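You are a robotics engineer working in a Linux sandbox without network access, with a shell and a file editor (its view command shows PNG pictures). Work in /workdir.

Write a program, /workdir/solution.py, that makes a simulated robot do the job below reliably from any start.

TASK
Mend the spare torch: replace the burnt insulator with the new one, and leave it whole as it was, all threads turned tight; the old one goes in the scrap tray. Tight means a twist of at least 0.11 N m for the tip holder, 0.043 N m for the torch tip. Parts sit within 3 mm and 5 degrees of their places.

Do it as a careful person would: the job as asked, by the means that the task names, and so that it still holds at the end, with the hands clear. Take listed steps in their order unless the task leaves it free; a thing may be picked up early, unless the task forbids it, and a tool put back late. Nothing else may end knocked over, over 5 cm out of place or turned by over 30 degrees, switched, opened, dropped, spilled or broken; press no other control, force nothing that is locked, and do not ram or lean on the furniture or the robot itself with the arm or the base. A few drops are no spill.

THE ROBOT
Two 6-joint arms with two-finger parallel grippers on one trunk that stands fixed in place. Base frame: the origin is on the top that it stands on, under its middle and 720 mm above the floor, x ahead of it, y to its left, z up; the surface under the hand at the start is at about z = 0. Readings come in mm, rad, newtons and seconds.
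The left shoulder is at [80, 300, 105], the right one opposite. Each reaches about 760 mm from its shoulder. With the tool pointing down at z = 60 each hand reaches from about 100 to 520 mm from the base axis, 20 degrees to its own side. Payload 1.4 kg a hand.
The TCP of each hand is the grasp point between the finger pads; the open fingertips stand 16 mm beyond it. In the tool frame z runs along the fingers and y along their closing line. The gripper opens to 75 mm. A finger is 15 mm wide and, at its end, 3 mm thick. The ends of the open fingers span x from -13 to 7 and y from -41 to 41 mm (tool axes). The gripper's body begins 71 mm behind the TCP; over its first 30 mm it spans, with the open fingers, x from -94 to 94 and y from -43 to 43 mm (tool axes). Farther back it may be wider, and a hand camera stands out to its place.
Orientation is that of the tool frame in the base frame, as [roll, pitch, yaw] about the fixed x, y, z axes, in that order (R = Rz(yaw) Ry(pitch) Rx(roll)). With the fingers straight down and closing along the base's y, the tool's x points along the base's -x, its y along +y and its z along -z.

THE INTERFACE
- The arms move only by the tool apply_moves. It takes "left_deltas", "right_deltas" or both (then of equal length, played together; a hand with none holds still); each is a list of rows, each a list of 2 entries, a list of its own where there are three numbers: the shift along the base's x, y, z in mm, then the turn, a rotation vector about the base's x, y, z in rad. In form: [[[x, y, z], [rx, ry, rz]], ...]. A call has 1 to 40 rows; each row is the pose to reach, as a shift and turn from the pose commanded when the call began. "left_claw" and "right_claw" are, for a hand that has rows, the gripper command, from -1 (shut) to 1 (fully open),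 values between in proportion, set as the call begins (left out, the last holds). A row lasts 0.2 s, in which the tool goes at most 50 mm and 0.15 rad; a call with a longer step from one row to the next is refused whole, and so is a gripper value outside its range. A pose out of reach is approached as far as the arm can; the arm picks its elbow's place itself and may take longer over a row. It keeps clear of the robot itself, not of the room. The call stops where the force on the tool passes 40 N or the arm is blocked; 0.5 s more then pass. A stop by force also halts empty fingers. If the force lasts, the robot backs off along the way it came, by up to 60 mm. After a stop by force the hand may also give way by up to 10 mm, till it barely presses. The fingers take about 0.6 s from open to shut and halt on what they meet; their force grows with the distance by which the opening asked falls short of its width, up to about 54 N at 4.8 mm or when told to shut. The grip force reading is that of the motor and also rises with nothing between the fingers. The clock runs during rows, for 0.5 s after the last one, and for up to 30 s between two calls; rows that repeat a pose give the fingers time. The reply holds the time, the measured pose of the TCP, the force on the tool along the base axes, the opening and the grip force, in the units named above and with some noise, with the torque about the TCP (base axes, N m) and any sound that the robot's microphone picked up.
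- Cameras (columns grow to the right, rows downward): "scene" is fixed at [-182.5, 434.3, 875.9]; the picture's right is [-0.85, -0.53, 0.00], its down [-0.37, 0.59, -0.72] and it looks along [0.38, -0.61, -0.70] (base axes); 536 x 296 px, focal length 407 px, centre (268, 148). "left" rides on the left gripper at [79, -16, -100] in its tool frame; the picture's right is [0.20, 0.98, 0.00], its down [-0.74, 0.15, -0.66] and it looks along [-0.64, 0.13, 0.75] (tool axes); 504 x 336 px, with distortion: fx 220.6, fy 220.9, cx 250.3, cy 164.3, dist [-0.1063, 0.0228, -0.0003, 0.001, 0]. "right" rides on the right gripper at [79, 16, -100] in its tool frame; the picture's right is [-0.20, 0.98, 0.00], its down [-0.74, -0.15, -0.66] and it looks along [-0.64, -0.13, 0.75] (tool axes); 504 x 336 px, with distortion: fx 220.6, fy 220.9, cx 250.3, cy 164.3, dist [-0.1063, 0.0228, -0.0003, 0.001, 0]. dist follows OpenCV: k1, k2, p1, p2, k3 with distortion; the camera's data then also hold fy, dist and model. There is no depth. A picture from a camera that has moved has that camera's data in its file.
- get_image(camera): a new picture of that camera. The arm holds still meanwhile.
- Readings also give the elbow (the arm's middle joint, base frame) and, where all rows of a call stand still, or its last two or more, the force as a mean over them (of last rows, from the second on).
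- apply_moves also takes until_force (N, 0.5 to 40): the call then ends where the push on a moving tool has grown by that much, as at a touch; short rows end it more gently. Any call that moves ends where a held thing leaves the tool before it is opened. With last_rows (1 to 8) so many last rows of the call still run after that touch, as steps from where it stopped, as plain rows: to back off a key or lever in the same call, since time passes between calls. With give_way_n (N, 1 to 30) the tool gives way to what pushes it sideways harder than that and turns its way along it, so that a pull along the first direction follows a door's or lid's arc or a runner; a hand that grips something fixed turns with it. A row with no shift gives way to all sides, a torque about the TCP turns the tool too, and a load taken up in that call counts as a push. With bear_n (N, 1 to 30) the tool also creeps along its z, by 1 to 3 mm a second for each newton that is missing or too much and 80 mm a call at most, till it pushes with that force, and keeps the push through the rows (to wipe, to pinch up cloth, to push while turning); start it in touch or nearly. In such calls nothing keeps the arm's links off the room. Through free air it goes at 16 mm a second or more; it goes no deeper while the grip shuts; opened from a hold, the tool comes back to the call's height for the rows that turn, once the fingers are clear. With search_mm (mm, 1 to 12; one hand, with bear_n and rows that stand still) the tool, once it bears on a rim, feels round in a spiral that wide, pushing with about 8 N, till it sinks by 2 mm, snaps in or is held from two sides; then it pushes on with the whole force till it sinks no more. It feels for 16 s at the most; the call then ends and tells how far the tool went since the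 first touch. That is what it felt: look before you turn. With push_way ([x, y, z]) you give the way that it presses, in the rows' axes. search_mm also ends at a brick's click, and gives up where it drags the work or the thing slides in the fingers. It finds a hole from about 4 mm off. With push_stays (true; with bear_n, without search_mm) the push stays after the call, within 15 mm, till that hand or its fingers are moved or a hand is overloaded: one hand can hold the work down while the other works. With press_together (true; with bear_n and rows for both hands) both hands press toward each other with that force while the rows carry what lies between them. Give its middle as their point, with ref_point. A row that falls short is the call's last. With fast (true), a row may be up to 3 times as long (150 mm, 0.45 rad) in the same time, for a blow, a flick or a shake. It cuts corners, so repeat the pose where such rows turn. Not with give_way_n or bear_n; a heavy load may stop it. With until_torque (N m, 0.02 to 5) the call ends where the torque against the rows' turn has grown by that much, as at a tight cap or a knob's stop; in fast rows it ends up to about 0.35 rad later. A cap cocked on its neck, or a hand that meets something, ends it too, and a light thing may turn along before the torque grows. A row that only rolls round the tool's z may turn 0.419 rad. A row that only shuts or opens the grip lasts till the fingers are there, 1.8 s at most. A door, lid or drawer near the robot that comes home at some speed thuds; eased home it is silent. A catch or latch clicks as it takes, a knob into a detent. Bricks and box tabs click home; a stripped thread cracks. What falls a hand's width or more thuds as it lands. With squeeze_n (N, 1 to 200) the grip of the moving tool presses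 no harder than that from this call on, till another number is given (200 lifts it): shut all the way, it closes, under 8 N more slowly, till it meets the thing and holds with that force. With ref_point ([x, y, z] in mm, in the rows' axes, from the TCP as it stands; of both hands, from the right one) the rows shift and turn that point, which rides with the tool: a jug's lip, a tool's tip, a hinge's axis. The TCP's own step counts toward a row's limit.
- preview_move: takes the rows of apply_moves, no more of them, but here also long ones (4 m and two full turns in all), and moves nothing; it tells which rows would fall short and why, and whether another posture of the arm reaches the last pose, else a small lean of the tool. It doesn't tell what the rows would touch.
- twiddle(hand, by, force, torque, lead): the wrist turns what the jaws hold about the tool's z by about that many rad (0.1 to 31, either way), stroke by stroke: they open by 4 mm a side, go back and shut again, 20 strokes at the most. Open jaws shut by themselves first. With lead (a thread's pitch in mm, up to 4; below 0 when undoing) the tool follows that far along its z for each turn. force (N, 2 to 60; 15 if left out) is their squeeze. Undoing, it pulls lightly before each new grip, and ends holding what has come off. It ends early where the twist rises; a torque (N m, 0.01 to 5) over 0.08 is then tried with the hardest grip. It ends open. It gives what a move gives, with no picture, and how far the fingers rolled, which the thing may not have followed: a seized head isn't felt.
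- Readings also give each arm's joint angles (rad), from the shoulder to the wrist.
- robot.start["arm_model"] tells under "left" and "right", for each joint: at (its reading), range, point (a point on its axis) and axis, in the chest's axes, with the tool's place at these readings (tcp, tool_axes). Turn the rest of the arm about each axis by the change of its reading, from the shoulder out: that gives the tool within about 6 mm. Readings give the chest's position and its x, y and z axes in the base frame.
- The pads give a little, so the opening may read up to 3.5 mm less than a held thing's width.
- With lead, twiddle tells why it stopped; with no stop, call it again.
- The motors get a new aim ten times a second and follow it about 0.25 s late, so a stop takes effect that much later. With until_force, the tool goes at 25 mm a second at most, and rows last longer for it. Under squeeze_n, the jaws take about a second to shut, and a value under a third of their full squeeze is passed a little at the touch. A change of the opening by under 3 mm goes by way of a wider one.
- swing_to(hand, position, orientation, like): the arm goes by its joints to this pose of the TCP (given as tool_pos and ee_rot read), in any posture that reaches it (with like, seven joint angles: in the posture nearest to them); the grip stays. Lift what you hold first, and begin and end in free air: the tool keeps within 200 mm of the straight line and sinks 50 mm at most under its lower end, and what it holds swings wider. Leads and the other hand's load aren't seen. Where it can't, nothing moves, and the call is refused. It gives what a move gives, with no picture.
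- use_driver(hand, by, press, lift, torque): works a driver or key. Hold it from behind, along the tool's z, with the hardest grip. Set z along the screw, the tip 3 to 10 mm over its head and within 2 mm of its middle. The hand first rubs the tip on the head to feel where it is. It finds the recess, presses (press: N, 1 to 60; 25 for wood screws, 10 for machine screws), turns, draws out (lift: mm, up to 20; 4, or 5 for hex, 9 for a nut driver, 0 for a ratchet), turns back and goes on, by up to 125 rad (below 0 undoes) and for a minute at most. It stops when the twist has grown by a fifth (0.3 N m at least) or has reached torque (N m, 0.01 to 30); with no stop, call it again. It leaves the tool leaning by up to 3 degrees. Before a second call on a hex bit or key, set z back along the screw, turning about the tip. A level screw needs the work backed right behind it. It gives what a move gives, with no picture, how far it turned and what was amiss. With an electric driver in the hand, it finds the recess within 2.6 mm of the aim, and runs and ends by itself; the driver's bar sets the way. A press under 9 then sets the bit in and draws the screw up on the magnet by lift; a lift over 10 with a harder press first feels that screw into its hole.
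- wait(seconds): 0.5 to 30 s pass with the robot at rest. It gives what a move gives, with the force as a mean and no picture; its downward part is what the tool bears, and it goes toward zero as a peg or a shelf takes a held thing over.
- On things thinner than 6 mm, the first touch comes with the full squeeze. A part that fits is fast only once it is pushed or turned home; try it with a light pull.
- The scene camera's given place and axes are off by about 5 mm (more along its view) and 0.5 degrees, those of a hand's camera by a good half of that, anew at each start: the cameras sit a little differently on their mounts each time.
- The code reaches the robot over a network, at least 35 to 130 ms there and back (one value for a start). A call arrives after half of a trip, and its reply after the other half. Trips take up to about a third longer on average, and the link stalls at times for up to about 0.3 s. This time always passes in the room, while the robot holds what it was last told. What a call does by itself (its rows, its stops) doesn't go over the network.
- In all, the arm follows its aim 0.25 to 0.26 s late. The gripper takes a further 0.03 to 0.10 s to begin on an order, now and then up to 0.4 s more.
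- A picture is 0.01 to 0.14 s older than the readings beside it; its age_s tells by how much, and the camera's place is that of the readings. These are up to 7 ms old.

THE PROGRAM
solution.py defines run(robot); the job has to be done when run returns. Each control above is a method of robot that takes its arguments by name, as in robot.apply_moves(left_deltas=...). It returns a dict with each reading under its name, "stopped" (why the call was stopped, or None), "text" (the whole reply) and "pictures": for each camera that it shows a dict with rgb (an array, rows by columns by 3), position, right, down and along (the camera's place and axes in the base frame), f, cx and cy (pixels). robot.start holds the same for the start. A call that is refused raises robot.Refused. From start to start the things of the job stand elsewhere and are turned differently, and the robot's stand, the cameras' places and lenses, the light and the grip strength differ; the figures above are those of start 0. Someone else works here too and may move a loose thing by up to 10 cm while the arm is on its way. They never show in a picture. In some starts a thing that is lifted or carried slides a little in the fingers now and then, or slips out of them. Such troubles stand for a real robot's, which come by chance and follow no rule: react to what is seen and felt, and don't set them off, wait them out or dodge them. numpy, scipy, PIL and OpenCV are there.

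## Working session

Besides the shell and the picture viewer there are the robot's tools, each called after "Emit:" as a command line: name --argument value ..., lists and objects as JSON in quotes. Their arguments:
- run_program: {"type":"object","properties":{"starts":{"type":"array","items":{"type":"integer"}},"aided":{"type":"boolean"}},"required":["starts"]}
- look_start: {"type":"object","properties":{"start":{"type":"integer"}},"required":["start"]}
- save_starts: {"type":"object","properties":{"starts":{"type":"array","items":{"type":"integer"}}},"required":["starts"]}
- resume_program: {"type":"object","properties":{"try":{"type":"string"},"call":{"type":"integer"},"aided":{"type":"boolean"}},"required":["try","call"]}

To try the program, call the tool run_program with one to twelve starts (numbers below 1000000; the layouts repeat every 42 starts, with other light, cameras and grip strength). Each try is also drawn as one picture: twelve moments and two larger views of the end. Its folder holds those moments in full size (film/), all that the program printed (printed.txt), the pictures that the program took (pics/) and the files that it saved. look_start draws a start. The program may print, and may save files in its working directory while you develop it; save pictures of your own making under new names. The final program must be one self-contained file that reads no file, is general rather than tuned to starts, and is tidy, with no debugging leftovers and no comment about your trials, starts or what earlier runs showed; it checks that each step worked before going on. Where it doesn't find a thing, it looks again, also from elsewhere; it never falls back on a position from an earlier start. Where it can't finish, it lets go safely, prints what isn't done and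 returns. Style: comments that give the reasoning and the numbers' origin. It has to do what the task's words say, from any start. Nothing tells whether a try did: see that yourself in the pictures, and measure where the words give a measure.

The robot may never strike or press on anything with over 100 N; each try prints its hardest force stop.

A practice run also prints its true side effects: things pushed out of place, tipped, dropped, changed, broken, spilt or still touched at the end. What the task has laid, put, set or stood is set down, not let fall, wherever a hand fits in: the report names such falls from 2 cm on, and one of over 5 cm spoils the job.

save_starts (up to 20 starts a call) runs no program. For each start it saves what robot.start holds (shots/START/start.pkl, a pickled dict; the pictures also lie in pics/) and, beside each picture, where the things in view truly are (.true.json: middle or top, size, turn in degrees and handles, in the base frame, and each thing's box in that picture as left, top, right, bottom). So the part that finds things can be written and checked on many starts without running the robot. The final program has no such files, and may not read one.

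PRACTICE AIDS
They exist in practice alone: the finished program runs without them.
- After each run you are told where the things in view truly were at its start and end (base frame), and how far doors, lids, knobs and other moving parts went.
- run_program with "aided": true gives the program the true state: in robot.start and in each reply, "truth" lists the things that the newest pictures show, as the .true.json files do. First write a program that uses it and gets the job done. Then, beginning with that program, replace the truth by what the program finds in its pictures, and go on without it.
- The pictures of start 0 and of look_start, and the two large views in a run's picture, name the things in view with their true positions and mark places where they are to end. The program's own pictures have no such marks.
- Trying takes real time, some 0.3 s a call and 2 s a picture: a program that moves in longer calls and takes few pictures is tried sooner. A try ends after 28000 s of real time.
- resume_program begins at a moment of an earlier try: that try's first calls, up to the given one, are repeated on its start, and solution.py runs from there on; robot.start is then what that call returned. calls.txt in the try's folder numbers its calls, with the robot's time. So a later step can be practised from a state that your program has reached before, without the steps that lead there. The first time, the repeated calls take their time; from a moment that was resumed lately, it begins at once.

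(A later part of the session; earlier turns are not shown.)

```bash
cd /workdir; cat src/d_hand.py
```

```text
# --------------------------------------------------------------------------------------- moving

NEARBY = 300.0      # from within this distance the camera tells more than the arm's readings do


class Chain:
    """Kinematics of one arm, as its motors read it."""

    SCALE = np.array([1, 1, 1, 200, 200, 200.0])        # a turn counts like a 200 mm lever

    def __init__(self, start, side):
        model, chest = start['arm_model'][side], np.array(start['chest position'])
        self.used = [i for i, axis in enumerate(model['axis']) if np.any(axis)]
        self.at = np.array(model['at'])[self.used]
        self.low, self.high = np.array(model['range'])[self.used].T
        self.points = np.array(model['point'])[self.used] + chest
        self.axes = np.array(model['axis'])[self.used]
        self.axes /= norm(self.axes, axis=1)[:, None]
        self.tool = pose(model['tcp'] + chest,
                         Rotation.from_matrix(np.transpose(model['tool_axes'])).as_matrix())

    def linkage(self, joints):
        """The tool's pose and its Jacobian."""
        link, points, axes = np.eye(4), [], []
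        for rotation, point, axis in zip(turn(self.axes * (joints - self.at)[:, None]),
                                         self.points, self.axes):
            points.append(carry(link, point))
            axes.append(link[:3, :3] @ axis)
            link = link @ pose(point - rotation @ point, rotation)
        tool = link @ self.tool
        return tool, np.c_[np.cross(axes, tool[:3, 3] - points), axes].T

    def forward(self, joints):
        return self.linkage(joints)[0]

    def inverse(self, target, joints):
        """Joint angles for a pose, found from these on; None if there are none."""
        for _ in range(25):
            tool, slopes = self.linkage(joints)
            error, slopes = gap(tool, target) * self.SCALE, slopes * self.SCALE[:, None]
            if np.abs(error).max() < 0.01:
                return joints
            step = np.linalg.solve(slopes.T @ slopes + np.eye(6), slopes.T @ error)
            joints = joints + step * min(1, 0.5 / np.abs(step).max())
        return None


class Hand:
    """One arm with its gripper and camera.  Its poses are true ones, as far as they are known."""

    # Expected errors of the readings: six joint offsets, then shift and turn of the arm's foot.
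    # The foot's are wide, since the torch's first sighting defines the frame that is worked in.
    ERROR_SPREAD = np.array([.02, .015, .015, .04, .04, .06, 20, 20, 4, .012, .012, .06])
    PLAY = np.array([0.8, 0.8, 0.6, 0.004, 0.004, 0.004])       # what the gears' backlash adds
    STIFFNESS = np.array([80, 80, 80, 10, 10, 10.0])            # N m/rad; 0.7 N/mm at the tool

    def __init__(self, robot, side):
        self.robot, self.side, self.chain = robot, side, Chain(robot.start, side)
        self.shoulder = self.chain.points[0] * [1, 1, 0]
        self.inward = -np.sign(self.shoulder[1])
        self.read(robot.start)
        self.command = self.joints.copy()
        self.friction = np.ones(6)      # as a multiple of the usual
        self.errors, self.remainder, self.sightings = np.zeros(12), np.zeros(6), {}
        self.nearest_sighting = np.inf
        picture = robot.start['pictures'][side]
        axes = Rotation.from_matrix(np.c_[picture['right'], picture['down'], picture['along']])
        self.mount = inv(self.chain.forward(self.joints)) @ pose(picture['position'],
                                                                 axes.as_matrix())
        self.part = None
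        self.hold = self.first_hold = None      # the part's pose in the tool: now, and as gripped
        self.ajar = FULLY_OPEN                  # the opening last asked for
        self.awake = False

    def read(self, reply):
        def value(name):
            return np.array(reply[f'{self.side}_{name}'], float)

        # The tool's pose is given more finely than the joint angles, so they are refined from it.
        tool = pose(value('tool_pos'), Rotation.from_euler('xyz', value('ee_rot')).as_matrix())
        rough = value('joint angles')[self.chain.used]
        fine = self.chain.inverse(tool, rough)
        self.joints = rough if fine is None else fine
        self.opening, self.reply = float(value('opening')), reply

    # Where the hand truly is.

    def foot(self):
        rotation = turn(self.errors[9:])
        return pose(self.errors[6:9] + self.shoulder - rotation @ self.shoulder, rotation)

    def pose_at(self, joints):
        return nudged(self.foot() @ self.chain.forward(joints + self.errors[:6]), self.remainder)

    @property
    def pose(self):
        return self.pose_at(self.joints)

    def sighted(self, true_pose, distance):
        """Learn from a pose that the camera measured: fit the arm's errors to all such poses.

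        From farther than 230 mm, the camera's own error outgrows the arm's play.
        """
        spread = self.PLAY * max(distance / 230, 1) ** 2
        self.sightings[tuple(np.round(self.joints / 0.25))] = self.joints, true_pose, spread
        self.nearest_sighting = min(self.nearest_sighting, distance)
        self.remainder = np.zeros(6)
        for _ in range(2):
            rows, misses = [np.diag(1 / self.ERROR_SPREAD)], [-self.errors / self.ERROR_SPREAD]
            foot = self.foot()
            for joints, seen, spread in self.sightings.values():
                tool, slopes = self.chain.linkage(joints + self.errors[:6])
                tool = foot @ tool
                by_foot = np.eye(6)
                by_foot[:3, 3:] = np.cross(np.eye(3), tool[:3, 3] - self.shoulder).T
                rows.append(np.c_[np.kron(np.eye(2), foot[:3, :3]) @ slopes, by_foot]
                            / spread[:, None])
                misses.append(gap(tool, seen) / spread)
            self.errors = self.errors + np.linalg.lstsq(np.vstack(rows), np.concatenate(misses),
                                                        rcond=None)[0]
        if distance < NEARBY:
            self.remainder = gap(self.pose, true_pose)

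    def look(self):
        picture = self.robot.get_image(camera=self.side)['pictures'][self.side]
        return View(picture, self.pose, self.mount, self.opening)

    # What it can reach.

    def bearing(self, point):
        return np.arctan2(point[1] - self.shoulder[1], point[0] - self.shoulder[0])

    def joints_for(self, target, margin=0.03):
        """Joint angles that put the tool at a pose, or None if that is out of reach."""
        target = inv(self.foot()) @ nudged(target, -self.remainder)
        bearing, outward = self.bearing(target[:3, 3]), target[:2, 3] - self.shoulder[:2]
        nearest = np.clip(-self.shoulder[:2] @ outward / (outward @ outward), 0, 1)
        if norm(self.shoulder[:2] + nearest * outward) < 75:    # the forearm would meet the trunk
            return None
        guess = np.array([self.inward * bearing, 0.4, 1.3, 1.2, np.pi / 2,     # the arms are mirrored
                          self.inward * wrapped(bearing - yaw_of(target))])
        joints = self.chain.inverse(target, guess)
        if joints is None:
            return None
        joints = joints - self.errors[:6]
        inside = (joints > self.chain.low + margin) & (joints < self.chain.high - margin)
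        return joints if inside.all() else None

    def joints_near(self, target):
        """As joints_for, but the fingers may lean outward, which lets the arm reach higher."""
        outward = turn(self.bearing(target[:3, 3]) * UP)[:, 0]
        for lean in np.arange(0, 0.9, 0.04):
            joints = self.joints_for(nudged(target, np.r_[0, 0, 0, lean * np.cross(outward, UP)]))
            if joints is not None:
                return joints
        raise Trouble(f'the {self.side} hand cannot reach {target[:3, 3].round()}')

    def line(self, start, end, stride=8.0):
        """Joint angles along a straight line, leaving out its start."""
        step = gap(start, end)
        count = int(max(norm(step[:3]) / stride, norm(step[3:]) / 0.08)) + 1
        return [self.joints_near(nudged(start, step * (i + 1) / count)) for i in range(count)]

    # Moves.

    def rows(self, commands):
        start = self.chain.forward(self.command)
        steps = [gap(start, self.chain.forward(joints)) for joints in commands]
        return {f'{self.side}_deltas': [[step[:3].tolist(), step[3:].tolist()] for step in steps]}

    def send(self, commands, **options):
        """Command these joint angles in turn.  Returns why the robot stopped early, or None."""
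        fine, last = [], self.command
        for joints in commands:
            step = gap(self.chain.forward(last), self.chain.forward(joints))
            count = int(max(norm(step[:3]) / 40, norm(step[3:]) / 0.13)) + 1    # a row's limits
            fine += [last + (joints - last) * (i + 1) / count for i in range(count)]
            last = joints
        for first in range(0, len(fine), 40):
            batch = fine[first:first + 40]
            try:
                self.read(self.robot.apply_moves(**self.rows(batch), **options))
            except self.robot.Refused as refusal:
                raise Trouble(f'a move was refused ({refusal})') from refusal
            short = 'out of reach' if 'out of reach' in self.reply['text'] else None
            if short or self.reply['stopped']:
                note('  STOPPED', extra(self.reply))  #DEV
                self.command = self.joints.copy()       # the robot has taken up where it stands
                return short or self.reply['stopped']
            self.command = batch[-1]
        return None

    def lag(self, joints):
        """How far friction keeps each joint behind its command; the shoulder's grows with its load."""
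        shoulder = max(0.014 + 0.015 * joints[1], 0.007)
        return self.friction * [0.0052, shoulder, 0.0155, 0.0117, 0.0095, 0.008]

    def follow(self, path, free=True, **options):
        """Take the joints along a path, commanding each one ahead by what its friction holds back.

        The wrist needs three rows of rest to arrive.  After a free move, where nothing but friction
        holds the joints back, the place they got to tells a little about it and about their sag.
        """
        commands, way, anchor = [], np.zeros(6), self.joints
        for joints in path:
            moved = np.abs(joints - anchor) > 0.0015
            way, anchor = np.where(moved, np.sign(joints - anchor), way), np.where(moved, joints,
                                                                                   anchor)
            commands.append(np.clip(joints + way * self.lag(joints), self.chain.low + 0.005,
                                    self.chain.high - 0.005))
        stopped = self.send(commands + commands[-1:] * 3, **options)
        if stopped and not ('until_torque' in options and 'torque' in stopped):
            raise Trouble(f'the {self.side} hand was stopped ({stopped})')
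        if free:
            short = np.clip(path[-1] - self.joints, -0.01, 0.01) * np.abs(way)
            self.command = self.command - 0.15 * short
            self.friction += 0.03 * way * short / self.lag(self.joints)
        return stopped

    def go(self, target, within=1.5, tries=3):
        """Go straight to a pose through free air, correcting until the readings say it is there."""
        for _ in range(tries):
            error = gap(self.pose, target)
            if norm(error[:3]) < within and norm(error[3:]) < 0.01 * within + 0.004:
                break
            self.follow(self.line(self.pose, target))
            print('      go', error.round(1)[:3], '->', (gap(self.pose, target) * [1, 1, 1, 57, 57, 57]).round(1))  #DEV

    def press(self, force):
        """Bear down so much harder.

        Each joint is commanded ahead by its own share of the load.  Just aiming deeper would tilt
        the wrist, and with it the part.
        """
        ahead = -force * self.chain.linkage(self.joints)[1][2] / 1000 / self.STIFFNESS
        self.send([self.command + ahead * min(i / 6, 1) for i in range(1, 10)])

    def relax(self):
        """Command the pose that the arm has, so that it presses on nothing."""
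        self.send([self.joints.copy()])

    def grips(self, part):
        """Whether the fingers stand as wide as a part; the pads give by up to 3.5 mm."""
        return -4 < self.opening - part.width < 2

    def open_to(self, opening):
        self.ajar = opening
        self.send([self.command] * 2, **{f'{self.side}_claw': 2 * opening / FULLY_OPEN - 1})

    def shut(self, squeeze):
        self.send([self.command] * 5, squeeze_n=squeeze, **{f'{self.side}_claw': -1})
```

```bash
cd /workdir; cat src/c_view.py src/e_bench.py
```

```text
# --------------------------------------------------------------------------------------- seeing

Fit = namedtuple('Fit', 'pose share count')     # share of the outline's points that met an edge
NO_FIT = Fit(None, 0.0, 0)


class View:
    """A picture from a hand camera, undistorted and colour-balanced on the blue bench top."""

    SIZE = (600, 400)                           # room for the picture once it is undistorted
    MIDDLE = np.array([300.0, 200.0])
    BENCH_COLOUR = np.array([95.0, 112.0, 130.0])

    def __init__(self, picture, tool, mount, opening):
        self.tool, self.mount, self.opening, self.focus = tool, mount, opening, picture['f']
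        self.drawn = []  #DEV
        self.anchored = False       # whether the torch's plate has told where the camera truly is
        lens = np.array([[self.focus, 0, picture['cx']],
                         [0, picture.get('fy', self.focus), picture['cy']], [0, 0, 1]])
        ideal = np.array([[self.focus, 0, self.MIDDLE[0]], [0, self.focus, self.MIDDLE[1]],
                          [0, 0, 1]])
        maps = cv2.initUndistortRectifyMap(lens, np.array(picture.get('dist', np.zeros(5)), float),
                                           None, ideal, self.SIZE, cv2.CV_32FC1)
        rgb = np.asarray(picture['rgb'], np.float32)
        rgb *= (self.BENCH_COLOUR / self.bench_colour(rgb)).astype(np.float32)
        self.image = cv2.remap(cv2.GaussianBlur(rgb, (0, 0), 0.6), *maps, cv2.INTER_CUBIC)
        self.valid = cv2.erode(cv2.remap(np.ones(rgb.shape[:2], np.uint8), *maps,
                                         cv2.INTER_NEAREST), np.ones((7, 7), np.uint8)) > 0
        red, green, blue = np.moveaxis(cv2.GaussianBlur(self.image, (0, 0), 0.8), 2, 0)
        # The bench has blue = 1.37 red, in light and in shade; grey things have about 1.
        self.bench = (blue > 1.17 * red) & (blue > 1.05 * green) & (blue > 55)
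        self.colours = {GREEN: (green > 1.2 * blue) & (green > red) & (green > 30),
                        YELLOW: (green > 1.8 * blue) & (green > 0.65 * red) & (red > 90),
                        RED: (red > 1.6 * green) & (red > 1.4 * blue) & (red > 70)}

    @staticmethod
    def bench_colour(rgb):
        """The bench is the bluest large thing in sight."""
        pixels = rgb[::4, ::4].reshape(-1, 3)
        pixels = pixels[pixels[:, 2] > 60]
        blueness = pixels[:, 2] / (pixels[:, 0] + 1)
        return np.median(pixels[blueness > 0.93 * np.percentile(blueness, 85)], 0)

    @property
    def camera(self):
        return self.tool @ self.mount

    def project(self, points):
        seen = carry(inv(self.camera), points)
        return self.MIDDLE + self.focus * seen[..., :2] / np.maximum(seen[..., 2:], 5)

    def on_level(self, pixels, height):
        """Where the rays through these pixels meet a level plane; nan if they never do."""
        rays = np.c_[(pixels - self.MIDDLE) / self.focus, np.ones(len(pixels))]
        rays, origin = rays @ self.camera[:3, :3].T, self.camera[:3, 3]
        drop = np.where(rays[:, 2] < -0.1, rays[:, 2], np.nan)
        return origin + rays * ((height - origin[2]) / drop)[:, None]

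    def sample(self, image, pixels):
        columns = np.clip(np.rint(pixels[..., 0]), 0, self.SIZE[0] - 1).astype(int)
        rows = np.clip(np.rint(pixels[..., 1]), 0, self.SIZE[1] - 1).astype(int)
        return image[rows, columns]

    def fingers(self, back_to=-np.inf):
        """The pieces of the gripper, as far back from the camera as to a plane of the tool's x."""
        return [carry(self.tool, np.maximum(corners, [back_to, -np.inf, -np.inf]))
                for corners, _ in gripper_shape(self.opening)]

    def open_sight(self, hidden):
        """Mask of the pixels that none of these convex bodies covers."""
        covered = np.zeros(self.valid.shape, np.uint8)
        for corners in hidden:
            hull = cv2.convexHull(np.rint(self.project(corners)).astype(np.int32))
            cv2.fillConvexPoly(covered, hull, 1)
        return self.valid & (cv2.dilate(covered, np.ones((3, 3), np.uint8)) == 0)

    def outline(self, shape, place):
        """Points along the shape's outline, with their outward normals in the picture and keys."""
        hulls, found, eye = [], [], carry(inv(place), self.camera[:3, 3])
        # A flat piece shows from one side only: from below if it is at the foot, else from above.
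        shape = [(corners, key) for corners, key in shape if np.ptp(corners[:, 2])
                 or (eye[2] > corners[0, 2]) == (corners[0, 2] > 0)]
        for corners, _ in shape:
            corners = carry(place, corners)
            pixels = self.project(corners)
            order = cv2.convexHull(pixels.astype(np.float32), returnPoints=False)[:, 0]
            sides = np.roll(pixels[order], -1, 0) - pixels[order]
            lengths = norm(sides, axis=1) + 1e-9
            hulls.append((corners[order], pixels[order], lengths,
                          sides[:, ::-1] * [1, -1] / lengths[:, None]))
        for index, ((_, key), (corners, _, lengths, normals)) in enumerate(zip(shape, hulls)):
            if key is NO_EDGE:
                continue
            ends = np.cumsum(lengths)
            along = np.arange(0, ends[-1] - 1e-6, max(1.5, ends[-1] / 400))
            side = np.searchsorted(ends, along, 'right')
            back = ((ends[side] - along) / lengths[side])[:, None]
            points = corners[side] * back + corners[(side + 1) % len(corners)] * (1 - back)
            pixels, free = self.project(points), np.ones(len(points), bool)
            for _, rim, _, outward in hulls[index + 1:]:
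                free &= (pixels @ outward.T - (rim * outward).sum(1)).max(1) > 1.5
            found.append((points[free], normals[side][free], np.tile(key, (free.sum(), 1))))
        return [np.vstack(column) for column in zip(*found)]

    @staticmethod
    def contrast(change, keys):
        """How much a change of colour, from inside to outside, is like the edge looked for."""
        unkeyed = np.hypot(0.5 * change.mean(-1), change[..., 2] - change[..., 0])
        return np.where(keys.any(-1), (change * keys).sum(-1), unkeyed)

    def search(self, shape, places, offsets, hidden):
        """Of these poses, each shifted by each offset, the one whose outline meets most edges."""
        sight, best = self.open_sight(hidden), (-np.inf, None)
        for place in places:
            points, normals, keys = (values[::2] for values in self.outline(shape, place))
            pixels = self.project(points + offsets[:, None])
            change = (self.sample(self.image, pixels + 2 * normals)
                      - self.sample(self.image, pixels - 2 * normals))
            edges = np.clip(self.contrast(change, keys), -25, 25) * self.sample(sight, pixels)
            scores = edges.mean(1)
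            if scores.max() > best[0]:
                best = scores.max(), pose(offsets[scores.argmax()]) @ place
        return best[1]

    def edges(self, pixels, normals, keys, reach):
        """Distance along each normal to the best edge within reach, and a weight for it."""
        steps = np.arange(-reach - 1.5, reach + 1.51, 0.5)
        x, y = np.moveaxis(pixels[:, None] + normals[:, None] * steps[:, None], 2, 0)
        profile = np.stack([map_coordinates(self.image[..., c], [y, x], order=1)
                            for c in range(3)], -1)
        slope, steps = self.contrast(profile[:, 4:] - profile[:, :-4], keys[:, None]), steps[2:-2]
        before, here, after = slope[:, :-2], slope[:, 1:-1], slope[:, 2:]
        peaks = np.where((here >= before) & (here > after) & (here > 6), here, 0)
        best = (np.sqrt(peaks) * np.exp(-0.5 * (steps[1:-1] / reach) ** 2)).argmax(1)
        before, here, after, peaks = (values[np.arange(len(best)), best]
                                      for values in (before, here, after, peaks))
        vertex = 0.25 * (before - after) / np.minimum(before - 2 * here + after, -1e-6)
        return steps[1:-1][best] + np.clip(vertex, -0.5, 0.5), np.minimum(peaks / 20, 1)

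    def fit(self, shape, place, frame, spread, hidden, reaches=(4, 3, 2, 1.5, 1.5)):
        """Move a shape onto the picture's edges.

        It may shift along and turn about the axes of frame; spread holds the six standard
        deviations with which it is expected to.  reaches: how far (px) each round looks for edges.
        """
        sight, spread, state = self.open_sight(hidden), np.array(spread, float), np.zeros(6)
        to_camera, fitted = inv(self.camera), place
        for reach in reaches:
            points, normals, keys = self.outline(shape, fitted)
            visible = self.sample(sight, self.project(points))
            if visible.sum() < 12:
                return Fit(place, 0.0, 0)
            points, normals, keys = points[visible], normals[visible], keys[visible]
            miss, weights = self.edges(self.project(points), normals, keys, reach)
            seen = carry(to_camera, points)
            pull = np.c_[normals, -(normals * seen[:, :2]).sum(1) / seen[:, 2]]
            pull = self.focus / seen[:, 2:] * pull @ (to_camera @ frame)[:3, :3]
            slopes = np.c_[pull, np.cross(carry(inv(frame), points), pull)] * spread
            step = np.zeros(6)
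            for _ in range(4):
                # Cauchy weights: edges that belong to something else count for little.
                robust = weights / (1 + ((miss - slopes @ step) / (0.3 * reach)) ** 2)
                weighted = slopes.T * robust / (0.5 * reach) ** 2
                step = np.linalg.solve(weighted @ slopes + np.eye(6), weighted @ miss - state)
            state += step
            shift, rotation = np.split(state * spread, 2)
            fitted = frame @ pose(shift, turn(rotation)) @ inv(frame) @ place
        met = (weights > 0.35) & (np.abs(miss - slopes @ step) < 0.9)
        self.drawn.append((self.project(points), met))  #DEV
        return Fit(fitted, met.mean(), len(met))

    def patches(self, mask, height, least, most):
        """Middles of the patches of a mask that cover so many mm2 of the plane at a height."""
        mask = cv2.morphologyEx(mask.astype(np.uint8), cv2.MORPH_CLOSE, np.ones((3, 3), np.uint8))
        found = []
        for contour in cv2.findContours(mask, cv2.RETR_EXTERNAL, cv2.CHAIN_APPROX_SIMPLE)[0]:
            rim = self.on_level(cv2.convexHull(contour)[:, 0].astype(float), height)
            if len(rim) > 2 and (norm(rim, axis=1) < 800).all():
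                moments = cv2.moments(rim[:, :2].astype(np.float32))
                if least < moments['m00'] < most:
                    found.append(np.array([moments['m10'], moments['m01'], 0]) / moments['m00'])
        return found


# ------------------------------------------------------------------------------------ the bench

class Bench:
    """What is known of the things on the bench and of the room between them."""

    CELL, CORNER, CELLS = 3.0, np.array([-120.0, -600.0]), (240, 380)
    LEVELS = (8, 16, 24, 32, 42, 54, 68, 84, 100, 120, 140, 165, 190, 215)

    def __init__(self, parts, shoulders):
        self.parts, self.shoulders, self.torch, self.tray = parts, shoulders, None, None
        self.cells = self.CORNER + self.CELL * np.moveaxis(np.indices(self.CELLS), 0, 2)
        # Until seen, all is taken to be tall.  But nothing tall stands within 170 mm of a shoulder,
        # where the cameras do not see, and the leaflet leans back by 1 in 2.
        outward = np.min([self.distance(shoulder) for shoulder in shoulders], 0)
        self.heights = np.clip(30 + 2 * (outward - 170), 30, 400).astype(np.float32)

    def distance(self, point):
        return norm(self.cells - point[:2], axis=2)

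    def seat(self, height):
        return pose(self.torch[:3, 3] + height * UP)

    def on_torch(self, place):
        return place is not None and norm(place[:2, 3] - self.torch[:2, 3]) < 5

    def bodies(self, but=None):
        """Corners of the stem and of the parts that stand or lie about."""
        return [carry(self.torch, STEM)] + [carry(part.place, part.corners) for part in self.parts
                                            if part.place is not None and part is not but]

    def floor(self, point):
        """Height of what a part would rest on at a point."""
        for place, corners, height in ((self.torch, CLAMP, CLAMP[-1, 2]),
                                       (self.torch, PLATE, PLATE[-1, 2]),
                                       (self.tray, TRAY[0][0], TRAY_FLOOR)):
            if place is not None and (np.abs(carry(inv(place), point)) < corners[-1])[:2].all():
                return height
        return 0.0

    def carve(self, view):
        """A ray that ends on bare bench shows that all it passes over is lower than the ray."""
        bare = cv2.morphologyEx((view.bench & view.valid).astype(np.uint8), cv2.MORPH_OPEN,
                                np.ones((3, 3), np.uint8))
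        lens = np.array([[view.focus, 0, view.MIDDLE[0]], [0, view.focus, view.MIDDLE[1]], [0, 0, 1]])
        to_camera = inv(view.camera)[:3]
        depth = self.cells @ to_camera[2, :2] + to_camera[2, 3]
        for level in self.LEVELS:
            plane = np.c_[to_camera[:, [1, 0]] * self.CELL, to_camera @ [*self.CORNER, level, 1]]
            passed = cv2.warpPerspective(bare, lens @ plane, self.CELLS[::-1],
                                         flags=cv2.WARP_INVERSE_MAP | cv2.INTER_NEAREST) > 0
            passed &= depth + level * to_camera[2, 2] > 20
            self.heights[passed] = np.minimum(self.heights[passed],
                                              level if level > self.LEVELS[0] else 0)

    def footprint(self, corners):
        cells = np.rint((corners[:, :2] - self.CORNER) / self.CELL).astype(np.int32)
        return cv2.fillConvexPoly(np.zeros(self.CELLS, np.uint8),
                                  cv2.convexHull(cells[:, ::-1].copy()), 1) > 0

    def forget(self, corners):
        """A known thing stands, or stood, here: the carved relief need not show it."""
        outline = self.footprint(corners).astype(np.uint8)
        self.heights[cv2.dilate(outline, disc(12 / self.CELL)) > 0] = 0

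    def was_bare(self, point):
        return self.heights.flat[self.distance(point).argmin()] < 20

    def block(self, point):
        """Something unknown stands here."""
        self.heights[self.distance(point) < 40] = 60

    def relief(self, hand, without=()):
        """Heights of all that is in a hand's way: the carved relief with the known things drawn in."""
        heights = self.heights.copy()
        # The torch hides the bench close behind it from most places, but nothing tall is there.
        # The same goes for the robot's trunk.
        near = (self.distance(self.torch[:3, 3]) < 85) | (self.distance(np.zeros(2)) < 80)
        heights[near] = np.minimum(heights[near], 28)
        robot = [lathe((radius + 6, top)) for radius, top in TRUNK]
        robot += [lathe(ARM_FOOT if shoulder is hand.shoulder else IDLE_ARM) + shoulder
                  for shoulder in self.shoulders]
        things = [carry(hand.foot(), corners) for corners in robot]
        # The plate is left out: a fingertip that lands on it is only 3 mm too high.
        things += [carry(self.torch, corners) for corners in (*BOLTS, CLAMP, COLLAR)]
        if 'stem' not in without:
            things += [carry(self.torch, lathe((radius, top))) for radius, top in
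                       ((10.8, 62), (6.8, 91), (3.9, STEM_TOP))]
        things += [carry(part.place, part.corners) for part in self.parts
                   if part.place is not None and part not in without]
        if self.tray is not None:
            heights[self.footprint(carry(self.tray, TRAY[0][0]))] = 28
            heights[self.footprint(carry(self.tray, box(48, 38, 0, 0)))] = 0
        for corners in things:
            inside = self.footprint(corners)
            heights[inside] = np.maximum(heights[inside], corners[:, 2].max())
        return heights


def disc(radius):
    size = 2 * int(round(radius)) + 1
    return cv2.getStructuringElement(cv2.MORPH_ELLIPSE, (size, size))


class Room:
    """Tells how far a cloud of points stays from a relief."""

    MARGINS = (3, 6, 9, 15)

    def __init__(self, relief):
        self.grown = [cv2.dilate(np.where(relief > 0, relief + margin, -np.inf).astype(np.float32),
                                 disc(margin / Bench.CELL)) for margin in self.MARGINS]

    def clearance(self, points):
        cells = np.rint((points[:, :2] - Bench.CORNER) / Bench.CELL).astype(int)
        rows, columns = np.clip(cells, 0, np.subtract(Bench.CELLS, 1)).T
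        kept = 0
        for margin, heights in zip(self.MARGINS, self.grown):
            if (points[:, 2] < heights[rows, columns]).any():
                break
            kept = margin
        return kept
```

```bash
cd /workdir; sed -n 1,500p src/f_job.py
```

```text
# -------------------------------------------------------------------------------------- the job

Plan = namedtuple('Plan', 'score hand hold yaw')

ATTEMPTS = 7                # at each step
YAW_STEP = 0.13
LEANS = np.arange(0, 0.61, 0.1)
SAG = 2.0                   # so much too low a part reads while the hand bears on it
SPARE_OPENING = 16.0        # the fingers pass a part 8 mm off on either side


def level(place, height=0.0):
    """A pose set upright at a height."""
    return pose([*place[:2, 3], height]) @ spin(np.arctan2(place[1, 0], place[0, 0]))


def lying(place):
    return place[2, 2] < 0.5


def laid(part, point, heading):
    """Pose of a part that lies with its middle over a point and its top toward a heading."""
    return (pose(point + part.radius * UP) @ spin(heading) @ pose(rotation=turn([0, np.pi / 2, 0]))
            @ pose(-part.height / 2 * UP))


def dip(lean):
    """How far the fingertip's lower corner is below the pinch."""
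    return 6 * (np.cos(lean) + abs(np.sin(lean)))


def hold_at(point, lean):
    """A part's pose in the tool frame, when the fingers pinch a point of it and lean from its axis."""
    axes = pointing_down(0, lean)
    return inv(pose(point - axes @ PINCH_POINT, axes))


def lean_of(hold):
    return np.arctan2(-hold[0, 2], -hold[2, 2])


def holding(part, lean):
    """The hold on a standing part."""
    return hold_at((part.pinch + dip(lean) - dip(0)) * UP, lean)


def holding_across(part, lean, way):
    """The hold on a lying part whose top points away from the camera (way 1) or to it (way -1)."""
    over = max(dip(lean) + 3.5 - part.radius, 0)
    return hold_at(np.array([-way * over, 0, part.pinch_lying]), lean + way * np.pi / 2)


def upending(part):
    """The hand leans as far as the bench lets it, to have most of a quarter turn left the other way."""
    return holding_across(part, -0.5, 1)


def upright_holds(part, leans=LEANS):
    """Holds on a standing part, each with its cost."""
    return [(12 * lean, holding(part, lean)) for lean in leans]


def lying_holds(part):
    """The same for a lying one.  With all but the first it can only be laid somewhere else.

    Near the torch the hand may have to come askew, or rolled about the part: the pads square it up.
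    """
    holds, middle = [(0, upending(part))], pose(part.pinch_lying * UP)
    for skew, roll, lean, way in product((0, 0.4, -0.4), (0, 0.3, -0.3),
                                         (0, 0.2, -0.2, 0.4, -0.4, 0.6), (1, -1)):
        aslant = middle @ pose(rotation=turn([skew, 0, 0])) @ spin(roll) @ inv(middle)
        holds.append((8 + 12 * (abs(lean) + abs(skew) + 2 * abs(roll)),
                      holding_across(part, lean, way) @ inv(aslant)))
    return holds


def righted(part, hold):
    """The pose in the tool that an upended part has once it is let go.

    The camera would meet the bench before a short part is quite upright.  Set on its rim, such a
    part tips the rest of the way by itself: 0.3 rad or so, where 0.47 would topple the holder.
    """
    rim = pose([part.radius, 0, 0])
    for tilt in np.arange(0, 0.5, 0.02):
        upright = hold @ rim @ pose(rotation=turn([0, -tilt, 0])) @ inv(rim)
        if carry(inv(upright), HEEL)[2] > 14:
            break
    return upright


def tool_for(place, yaw, hold):
    """The tool pose that has a held part at a place, turned about its axis by a yaw."""
    return (place if lying(place) else pose(place[:3, 3])) @ spin(yaw) @ inv(hold)


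def middle_of(part, place):
    return carry(place, part.height / 2 * UP)


def best_of(fits):
    return max([NO_FIT, *fits], key=lambda fit: fit.share)


class Job:
    # Bearing and roll of the hand for each picture of a sweep over the bench.  The rolled ones put
    # the camera far to the side, to see behind things.
    SWEEPS = (((-0.5, 0), (0.05, 0), (0.0, 1.0), (0.6, 0), (1.45, -0.9), (1.15, 0)),
              ((0.85, 0), (0.5, 0.9), (0.3, 0), (1.0, -0.8), (1.45, 0)))

    def __init__(self, robot):
        self.hands = Hand(robot, 'right'), Hand(robot, 'left')
        self.hand = self.hands[0]       # the one at work; the other is stowed
        self.nozzle, self.holder, self.diffuser, self.burnt, self.new = parts = torch_parts()
        self.tip = torch_tip()
        self.bench = Bench(parts, [hand.shoulder for hand in self.hands])
        self.mishaps = []               # poses of the hand at which something went wrong

    # Looking.

    def hidden(self, view):
        """What of the hand and its load is in the camera's way."""
        hand = self.hand
        load = [carry(view.tool @ hand.hold, hand.part.corners)] if hand.part else []
        return view.fingers() + load

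    def calibrate_camera(self):
        """The camera sits some mm off its given place: find where, from the fingertips in sight."""
        view, shape = self.hand.look(), gripper_shape(self.hand.opening)
        offsets = grid(1.5, 9, 9, 9) @ view.camera[:3, :3].T
        rough = view.search(shape, [view.tool], offsets, [])
        fit = view.fit(shape, rough, rough, [5, 5, 5, 0, 0, 0], [], (3, 2, 2, 1.5, 1.5, 1.5))
        note('mount', (inv(fit.pose) @ view.camera)[:3, 3], fit.share, fit.count)  #DEV
        if fit.share > 0.7:
            self.hand.mount = inv(fit.pose) @ view.camera
        return fit.share > 0.7

    def find_plate(self, view, hidden):
        """Fit of the torch's base plate anywhere in a picture."""
        shape = TORCH_BASE + [(lathe((15, 50), (15, 138)), NO_EDGE)]
        best = NO_FIT
        for height in (0, 15, -15):     # 3 degrees of error in the camera's tilt make so much
            for middle in view.patches(view.colours[GREEN], height + 8, 3000, 25000):
                turns = [pose(middle + height * UP) @ spin(yaw)
                         for yaw in np.arange(0, np.pi, np.pi / 24)]
                rough = view.search(shape, turns, grid(3, 33, 33), hidden)
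                fit = view.fit(shape, rough, rough, [8, 8, 8, .07, .07, .07], hidden,
                               (8, 6, 5, 4, 3, 2, 2, 1.5, 1.5))
                note('  plate?', middle, fit.pose[:3, 3], fit.share, fit.count)  #DEV
                # Fitted so freely, the plate must be in sight for the most part and, from nearby,
                # met all round.  The leaflet's pictures of it have fewer than 150 points.
                distance = norm(view.camera[:3, 3] - fit.pose[:3, 3])
                if fit.count > max(150, 45000 / distance) and fit.share > max(
                        best.share + 0.05, 0.92 * (distance < NEARBY)):
                    best = fit
            if best.share > 0.9:
                break
        if best.count and self.bench.torch is not None and (
                best.pose[:3, 0] @ self.bench.torch[:3, 0] < 0):    # it looks alike both ways
            return best._replace(pose=best.pose @ spin(np.pi))
        return best

    def observe(self, carve=True):
        """Take a picture, and learn from it where the hand is and what room there is."""
        hand, bench = self.hand, self.bench
        view = hand.look()
        hidden, fit = self.hidden(view), NO_FIT
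        if hand.sightings:
            hidden += bench.bodies()
            fit = view.fit(TORCH_BASE, bench.torch, pose(view.tool[:3, 3]),
                           [2, 2, 2, .012, .012, .012], hidden)
        if not hand.sightings or fit.count > 120 and fit.share < 0.85:
            fit = best_of([fit, self.find_plate(view, hidden)])
        # A right fit meets 95 % of the outline, or 70 % from afar, where the bolt heads blur.
        view.anchored = fit.count > 120 and fit.share > (0.8 if fit.count > 250 else 0.65)
        if view.anchored:
            if bench.torch is None:
                bench.torch = level(fit.pose)
                for part in self.nozzle, self.holder, self.diffuser, self.burnt:
                    part.place = bench.seat(part.seat)
            before = view.tool  #DEV
            view.tool = bench.torch @ inv(fit.pose) @ view.tool
            hand.sighted(view.tool, norm(view.camera[:3, 3] - bench.torch[:3, 3]))
            note('  seen', gap(before, view.tool) * [1, 1, 1, 57, 57, 57], fit.share, fit.count, 'at', view.tool[:3, 3] - bench.torch[:3, 3])  #DEV
        else:  #DEV
            note('  seen no plate', fit.share, fit.count)  #DEV
        if carve:
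            bench.carve(view)
        return view

    def spot_tray(self, view):
        hidden = self.hidden(view) + self.bench.bodies()
        for middle in view.patches(view.colours[YELLOW], 14, 2500, 40000):
            turns = [pose(middle) @ spin(yaw) for yaw in np.arange(0, np.pi, np.pi / 18)]
            rough = view.search(TRAY, turns, grid(4, 44, 44), hidden)
            fit = view.fit(TRAY, rough, rough, [6, 6, 2, 0, 0, .15], hidden, (6, 4, 3, 2.5, 2.5))
            note('tray?', fit.pose[:3, 3] - self.bench.torch[:3, 3], fit.share, fit.count)  #DEV
            if fit.share > 0.5 and fit.count > 50:
                self.bench.tray = level(fit.pose)
                self.bench.forget(carry(self.bench.tray, TRAY[0][0]))
                return True
        return False

    def in_front(self, view, part, point):
        """All that may hide a part at a point."""
        bench, eye = self.bench, view.camera[:2, 3]
        things = bench.bodies(but=part) + [carry(bench.torch, piece) for piece in (CLAMP, COLLAR)]
        return self.hidden(view) + [
            corners for corners in things if corners[:, 2].max() > point[2] + 2
            and norm(corners.mean(0)[:2] - eye) < norm(point[:2] - eye)]

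    def ground(self, view):
        """Mask of what a part may rest on: the bench, the torch's plate and the tray."""
        bench, ground = self.bench, view.bench
        for place, corners, colour in (bench.torch, PLATE, GREEN), (bench.tray, TRAY[0][0], YELLOW):
            if place is not None:
                ground = ground | view.colours[colour] & ~view.open_sight([carry(place, corners)])
        return ground

    def match(self, view, part, places, reach):
        """Fit of a part that stands or lies within reach of one of these poses."""
        hidden = self.in_front(view, part, places[0][:3, 3])
        rough = view.search(part.shape, places, grid(1.5, reach, reach), hidden)
        fit = view.fit(part.shape, rough, pose(middle_of(part, rough)),
                       [3, 3, 0, 0, 0, 0.1 * lying(rough)], hidden, (3, 2, 1.5, 1.5))
        # Ground shows round a real part, but not round the leaflet's pictures of it.
        points, normals, _ = view.outline(part.shape[:1], fit.pose)
        alone = view.sample(self.ground(view), view.project(points) + 4 * normals).mean() > 0.3
        note('  match', part.name, 'lying' * int(lying(rough)), middle_of(part, fit.pose) - self.bench.torch[:3, 3], fit.share, fit.count, alone)  #DEV
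        return fit if alone and fit.count >= 15 else fit._replace(share=0.0)

    def settle(self, part, fit, least):
        """Take a fit for a part's place, if so great a share of its outline was met."""
        if fit.share >= least:
            part.place = fit.pose
            self.bench.forget(carry(part.place, part.corners))
        return fit.share >= least

    def near_place(self, view, part, reach):
        """Fit of a part near the place that it is believed to have."""
        middle = pose(middle_of(part, part.place))
        turns = np.arange(-0.3, 0.35, 0.15) if lying(part.place) else [0]
        return self.match(view, part, [middle @ spin(angle) @ inv(middle) @ part.place
                                       for angle in turns], reach)

    def strangers(self, view, part):
        """Mask of all in a picture that is neither ground nor a known thing."""
        bench = self.bench
        trunk = carry(self.hand.foot(), lathe((55, 0), *TRUNK[:2]))
        known = self.hidden(view) + bench.bodies(but=part) + [trunk]
        known += [carry(bench.torch, piece) for piece in (*BOLTS, COLLAR)]
        ground = self.ground(view) | view.colours[GREEN]
        return cv2.morphologyEx((view.open_sight(known) & ~ground).astype(np.uint8), cv2.MORPH_OPEN,
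                                np.ones((3, 3), np.uint8))

    def spot(self, view, part, postures=('standing', 'lying')):
        """Fits of a part to each patch in a picture that could be it."""
        mask = view.colours[RED] if part is self.new else self.strangers(view, part)
        area, eye, found = 2 * part.radius * part.height, view.camera[:3, 3], []
        for middle in view.patches(mask, 0, 0.25 * area, 8 * area):
            fits = []
            for posture in postures:
                # The patch was measured on the bench: go back up the ray to the part's middle.
                height = part.radius if posture == 'lying' else part.height / 2
                floor = self.bench.floor(middle + (eye - middle) * (height + 6) / eye[2])
                point = middle + (eye - middle) * (floor + height) / eye[2] - height * UP
                places = [laid(part, point, heading) for heading in np.arange(24) * np.pi / 12]
                fits.append(self.match(view, part, places if posture == 'lying' else [pose(point)],
                                       8 + part.height / 5))
            found.append(best_of(fits))
        return [fit for fit in found if fit.share > 0.4]

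    def fit_on_torch(self, view, part, lowest, highest):
        """Fit of a part on the torch, with its foot between two heights."""
        hidden, middle = self.hidden(view), self.bench.seat((lowest + highest) / 2)
        rough = view.search(part.shape, [middle], grid(1, 0, 0, (highest - lowest) / 2), hidden)
        fit = view.fit(part.shape, rough, rough, [.4, .4, 3, 0, 0, 0], hidden, (3, 2, 1.5, 1.5))
        note('  on torch', part.name, fit.pose[:3, 3] - self.bench.torch[:3, 3], fit.share, fit.count)  #DEV
        return fit

    def height_on_torch(self, view, part):
        return self.fit_on_torch(view, part, part.seat - 2, part.seat + 10).pose[2, 3]

    def lookout(self, bearing, roll=0.0):
        """Hold the hand high and close to its shoulder, its camera looking out over the bench.

        Angles count toward the other arm.  So near the shoulder the hand is clear of everything.
        """
        hand = self.hand
        bearing, roll = hand.inward * bearing, hand.inward * roll
        place = hand.shoulder + turn(bearing * UP) @ [150, 0, 190]
        hand.follow([hand.joints_near(pose(place, pointing_down(bearing + roll)))])

    def draw_in(self):
        """Bring the hand back to its shoulder, over whatever is in the way."""
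        hand = self.hand
        bearing = np.clip(hand.bearing(hand.pose[:3, 3]), -1.2, 1.2)
        if hand.sightings:
            self.travel(pose(hand.shoulder + turn(bearing * UP) @ [150, 0, 160],
                             pointing_down(bearing)))
        self.lookout(hand.inward * bearing)

    def stow(self):
        self.draw_in()
        self.lookout(-0.6)

    def sweep(self, lookouts):
        """Pictures of the bench.  They are placed last, when the arm's errors are best known."""
        hand, views = self.hand, []
        for bearing, roll in lookouts:
            self.lookout(bearing, roll)
            views.append((self.observe(carve=False), hand.joints))
        if not hand.sightings:
            return []
        for view, joints in views:
            if not view.anchored:
                view.tool = hand.pose_at(joints)
            self.bench.carve(view)
        self.bench.forget(carry(self.bench.torch, PLATE))
        return [view for view, _ in views[::-1]]

    def use(self, hand):
        """Change hands.  At its first use a hand learns its camera's place."""
        if hand is not self.hand:
            self.stow()
            self.hand = hand
        if not hand.awake:
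            for bearing in (-0.6, -1.0, -0.2, 0.4):
                self.lookout(bearing)
                hand.awake = self.calibrate_camera()
                if hand.awake:
                    return
            raise Trouble(f'the {hand.side} camera does not show the fingertips')

    def look_round(self):
        """Sweeps from ever more places, with both hands, for as long as they are asked for."""
        for hand, lookouts in product(sorted(self.hands, key=lambda hand: hand is not self.hand),
                                      self.SWEEPS):
            self.use(hand)
            self.draw_in()
            hand.open_to(FULLY_OPEN)
            yield self.sweep(lookouts)

    def inspect(self, part, point):
        """Look for a part from close above a point, where it shows how it stands or lies."""
        nearest = self.nearest_hand(pose(point))
        for hand, lean, height in product((nearest, *set(self.hands) - {nearest}), (0, 0.3),
                                          (70, 110, 150)):
            place, hold = pose(point * [1, 1, 0] + height * UP), holding(part, lean)
            yaws = self.yaws(hand, part, hold, place, Room(self.bench.relief(hand, [part])))
            if yaws:
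                break
        else:
            return False
        self.get_ready(hand)
        hand.open_to(part.width + SPARE_OPENING)
        first = max(yaws)[1]
        for _, yaw in max(yaws), max(yaws, key=lambda choice: choice[0] + 8 * abs(choice[1] - first)):
            self.travel(tool_for(place, yaw, hold))
            fit = best_of(fit for fit in self.spot(self.observe(), part) if fit.count > 45
                          and norm((middle_of(part, fit.pose) - point)[:2]) < 50)
            if self.settle(part, fit, 0.55):
                return True
        return False

    def seek_on_torch(self, part):
        """Take it that a part is on the torch, and see how high.  The fingers will tell if it is."""
        part.place = self.bench.seat(part.seat)
        self.get_ready(self.nearest_hand(self.bench.torch))
        self.hand.open_to(FULLY_OPEN)
        view = self.visit_torch()
        caught = [rim for rim in part.rims
                  if self.fit_on_torch(view, part, rim - 1, rim + 1).share > 0.6]
        part.place = self.bench.seat(caught[0] if caught else self.height_on_torch(view, part))

    def find(self, part):
        """Look for a lost part: from where the hand is, then from all round, then on the torch."""
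        def likelihood(fit):    # most likely it is where the bench used to be bare
            return fit.share + 0.4 * self.bench.was_bare(middle_of(part, fit.pose))

        note('FIND', part.name)  #DEV
        bench, tried = self.bench, []
        for views in chain([[self.observe()]], self.look_round()):
            fits = [fit for view in views for fit in self.spot(view, part)]
            for fit in sorted(fits, key=likelihood, reverse=True)[:6]:
                point = middle_of(part, fit.pose)
                if likelihood(fit) > 0.85 and all(norm(point - other) > 25 for other in tried):
                    tried.append(point)
                    if self.inspect(part, point):
                        return
        if any(bench.on_torch(outer.place) for outer in bench.parts[:bench.parts.index(part)]):
            raise Trouble(f'the {part.name} was not found')
        self.seek_on_torch(part)

    def find_tray(self):
        if not any(self.spot_tray(view) for views in self.look_round() for view in views):
            raise Trouble('the scrap tray was not found')

    def survey(self):
        """Find the torch, the tray and the new insulator."""
        for self.hand in self.hands[::-1]:
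            self.stow()
        for views in self.look_round():
            for view in views:
                if self.bench.tray is None:
                    self.spot_tray(view)
                if self.new.place is None:
                    self.settle(self.new, best_of(self.spot(view, self.new, ['standing'])), 0.55)
            if self.bench.tray is not None and self.new.place is not None:
                return
        raise Trouble('the torch, the scrap tray or the new insulator was not found')

    def check_hold(self, view):
        """Make sure that the part is still in the fingers, and see how it sits in them."""
        hand, part = self.hand, self.hand.part
        if not hand.grips(part):
            raise Trouble(f'the {part.name} slipped out of the fingers')
        if hand.first_hold is None:
            return
        # Between the pads it can only slide along them and turn about their closing line.
        hidden, about = view.fingers(back_to=0), view.tool @ pose(PINCH_POINT)
        place = view.tool @ hand.first_hold
        fit = view.fit(part.shape, place, about, [1, 0, .7, 0, .015, 0], hidden)
        tilted = [about @ pose(rotation=turn([0, tilt, 0])) @ inv(about) @ place
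                  for tilt in np.arange(-0.24, 0.25, 0.06)]
        rough = view.search(part.shape, tilted, grid(1, 6, 0, 12) @ view.tool[:3, :3].T, hidden)
        slid = view.fit(part.shape, rough, about, [2, 0, 2, 0, .05, 0], hidden, (3, 2, 1.5, 1.5))
        note('  held', part.name, gap(hand.first_hold, inv(view.tool) @ fit.pose)[[0, 2, 4]] * [1, 1, 57], fit.share, fit.count, '| slid', gap(hand.first_hold, inv(view.tool) @ slid.pose)[[0, 2, 4]] * [1, 1, 57], slid.share, slid.count, 'opening', hand.opening)  #DEV
        if slid.share > max(fit.share + 0.25, 0.6):
            note('  SLID')  #DEV
            hand.hold = hand.first_hold = inv(view.tool) @ slid.pose
        elif fit.share > 0.5:
            hand.hold = inv(view.tool) @ fit.pose

    # Planning.

    def nearest_hand(self, place):
        """The right hand, unless the left one is clearly nearer."""
        right, left = (norm(place[:3, 3] - hand.shoulder) for hand in self.hands)
        return self.hands[int(left < right - 60)]

    def room(self, hand, part, place):
        """The room for handling a part at a place.  What it sits on there is not in the way."""
        bench, without = self.bench, [part]
        if bench.on_torch(place):
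            without += ['stem'] + [other for other in bench.parts if bench.on_torch(other.place)]
        return Room(bench.relief(hand, without))

    def rise(self, part, place):
        """How far a part must go straight up from a place to come clear."""
        if not self.bench.on_torch(place):
            return 30.0
        top = self.holder.seat + self.holder.height if part is self.nozzle else STEM_TOP
        return max(top + 4 - place[2, 3], 0)

    def yaws(self, hand, part, hold, place, room):
        """Yaws at which a hand can have a part at a place and rise from it, with their merit."""
        points, rise, found = gripper_points(part.width + SPARE_OPENING), self.rise(part, place), []
        bearing = hand.bearing(place[:3, 3])
        # A lying part leaves no choice: the fingers come from above.
        for yaw in ([np.pi * (lean_of(hold) < 0)] if lying(place)
                    else bearing + YAW_STEP * np.arange(-17, 18)):
            low = tool_for(place, yaw, hold)
            clearance = min(room.clearance(carry(raised(low, height), points))
                            for height in (0, rise / 2, rise))
            if clearance and all(hand.joints_for(raised(low, height), 0.05) is not None
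                                 for height in (0, rise)):
                failures = sum(norm(step[:2]) < 30 and norm(step[3:]) < 0.4
                               for step in (gap(low, mishap) for mishap in self.mishaps))
                found.append((clearance - 3 * abs(wrapped(yaw_of(low) - bearing)) - 8 * failures, yaw))
        return found

    def plan(self, part, hands, holds, goals=()):
        """The best way to take a part so that it can also be put at the goals; None if there is none.

        Merit is mm of clearance, less something for a twisted or leaning wrist, for a change of
        hands and for a pose that has gone wrong before.
        """
        best = None
        for hand in hands:
            ends = [(place, self.room(hand, part, place)) for place in (part.place, *goals)]
            for cost, hold in holds:
                cost += 12 * (hand is not self.hands[0])
                if best and best.score >= max(Room.MARGINS) - cost:
                    continue
                choices = [self.yaws(hand, part, hold, *end) for end in ends]
                if all(choices):
                    score = min(max(choice)[0] for choice in choices) - cost
                    if not best or score > best.score:
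                        best = Plan(score, hand, hold, max(choices[0])[1])
        note('plan', part.name, best and (best.hand.side, round(best.score, 1), 'lean', round(lean_of(best.hold), 2), 'swing', round(wrapped(yaw_of(tool_for(part.place, best.yaw, best.hold)) - best.hand.bearing(part.place[:3, 3])), 2)).__repr__())  #DEV
        return best

    def stroke(self, part):
        """The least and the greatest yaw for turning a part on the torch.

        They are whole sixths of a turn apart, so that each new grip meets the hexagon's flats.
        """
        place = self.bench.seat(part.seat)
        free = [yaw for _, yaw in self.yaws(self.hand, part, holding(part, 0), place,
                                            self.room(self.hand, part, place))]
```

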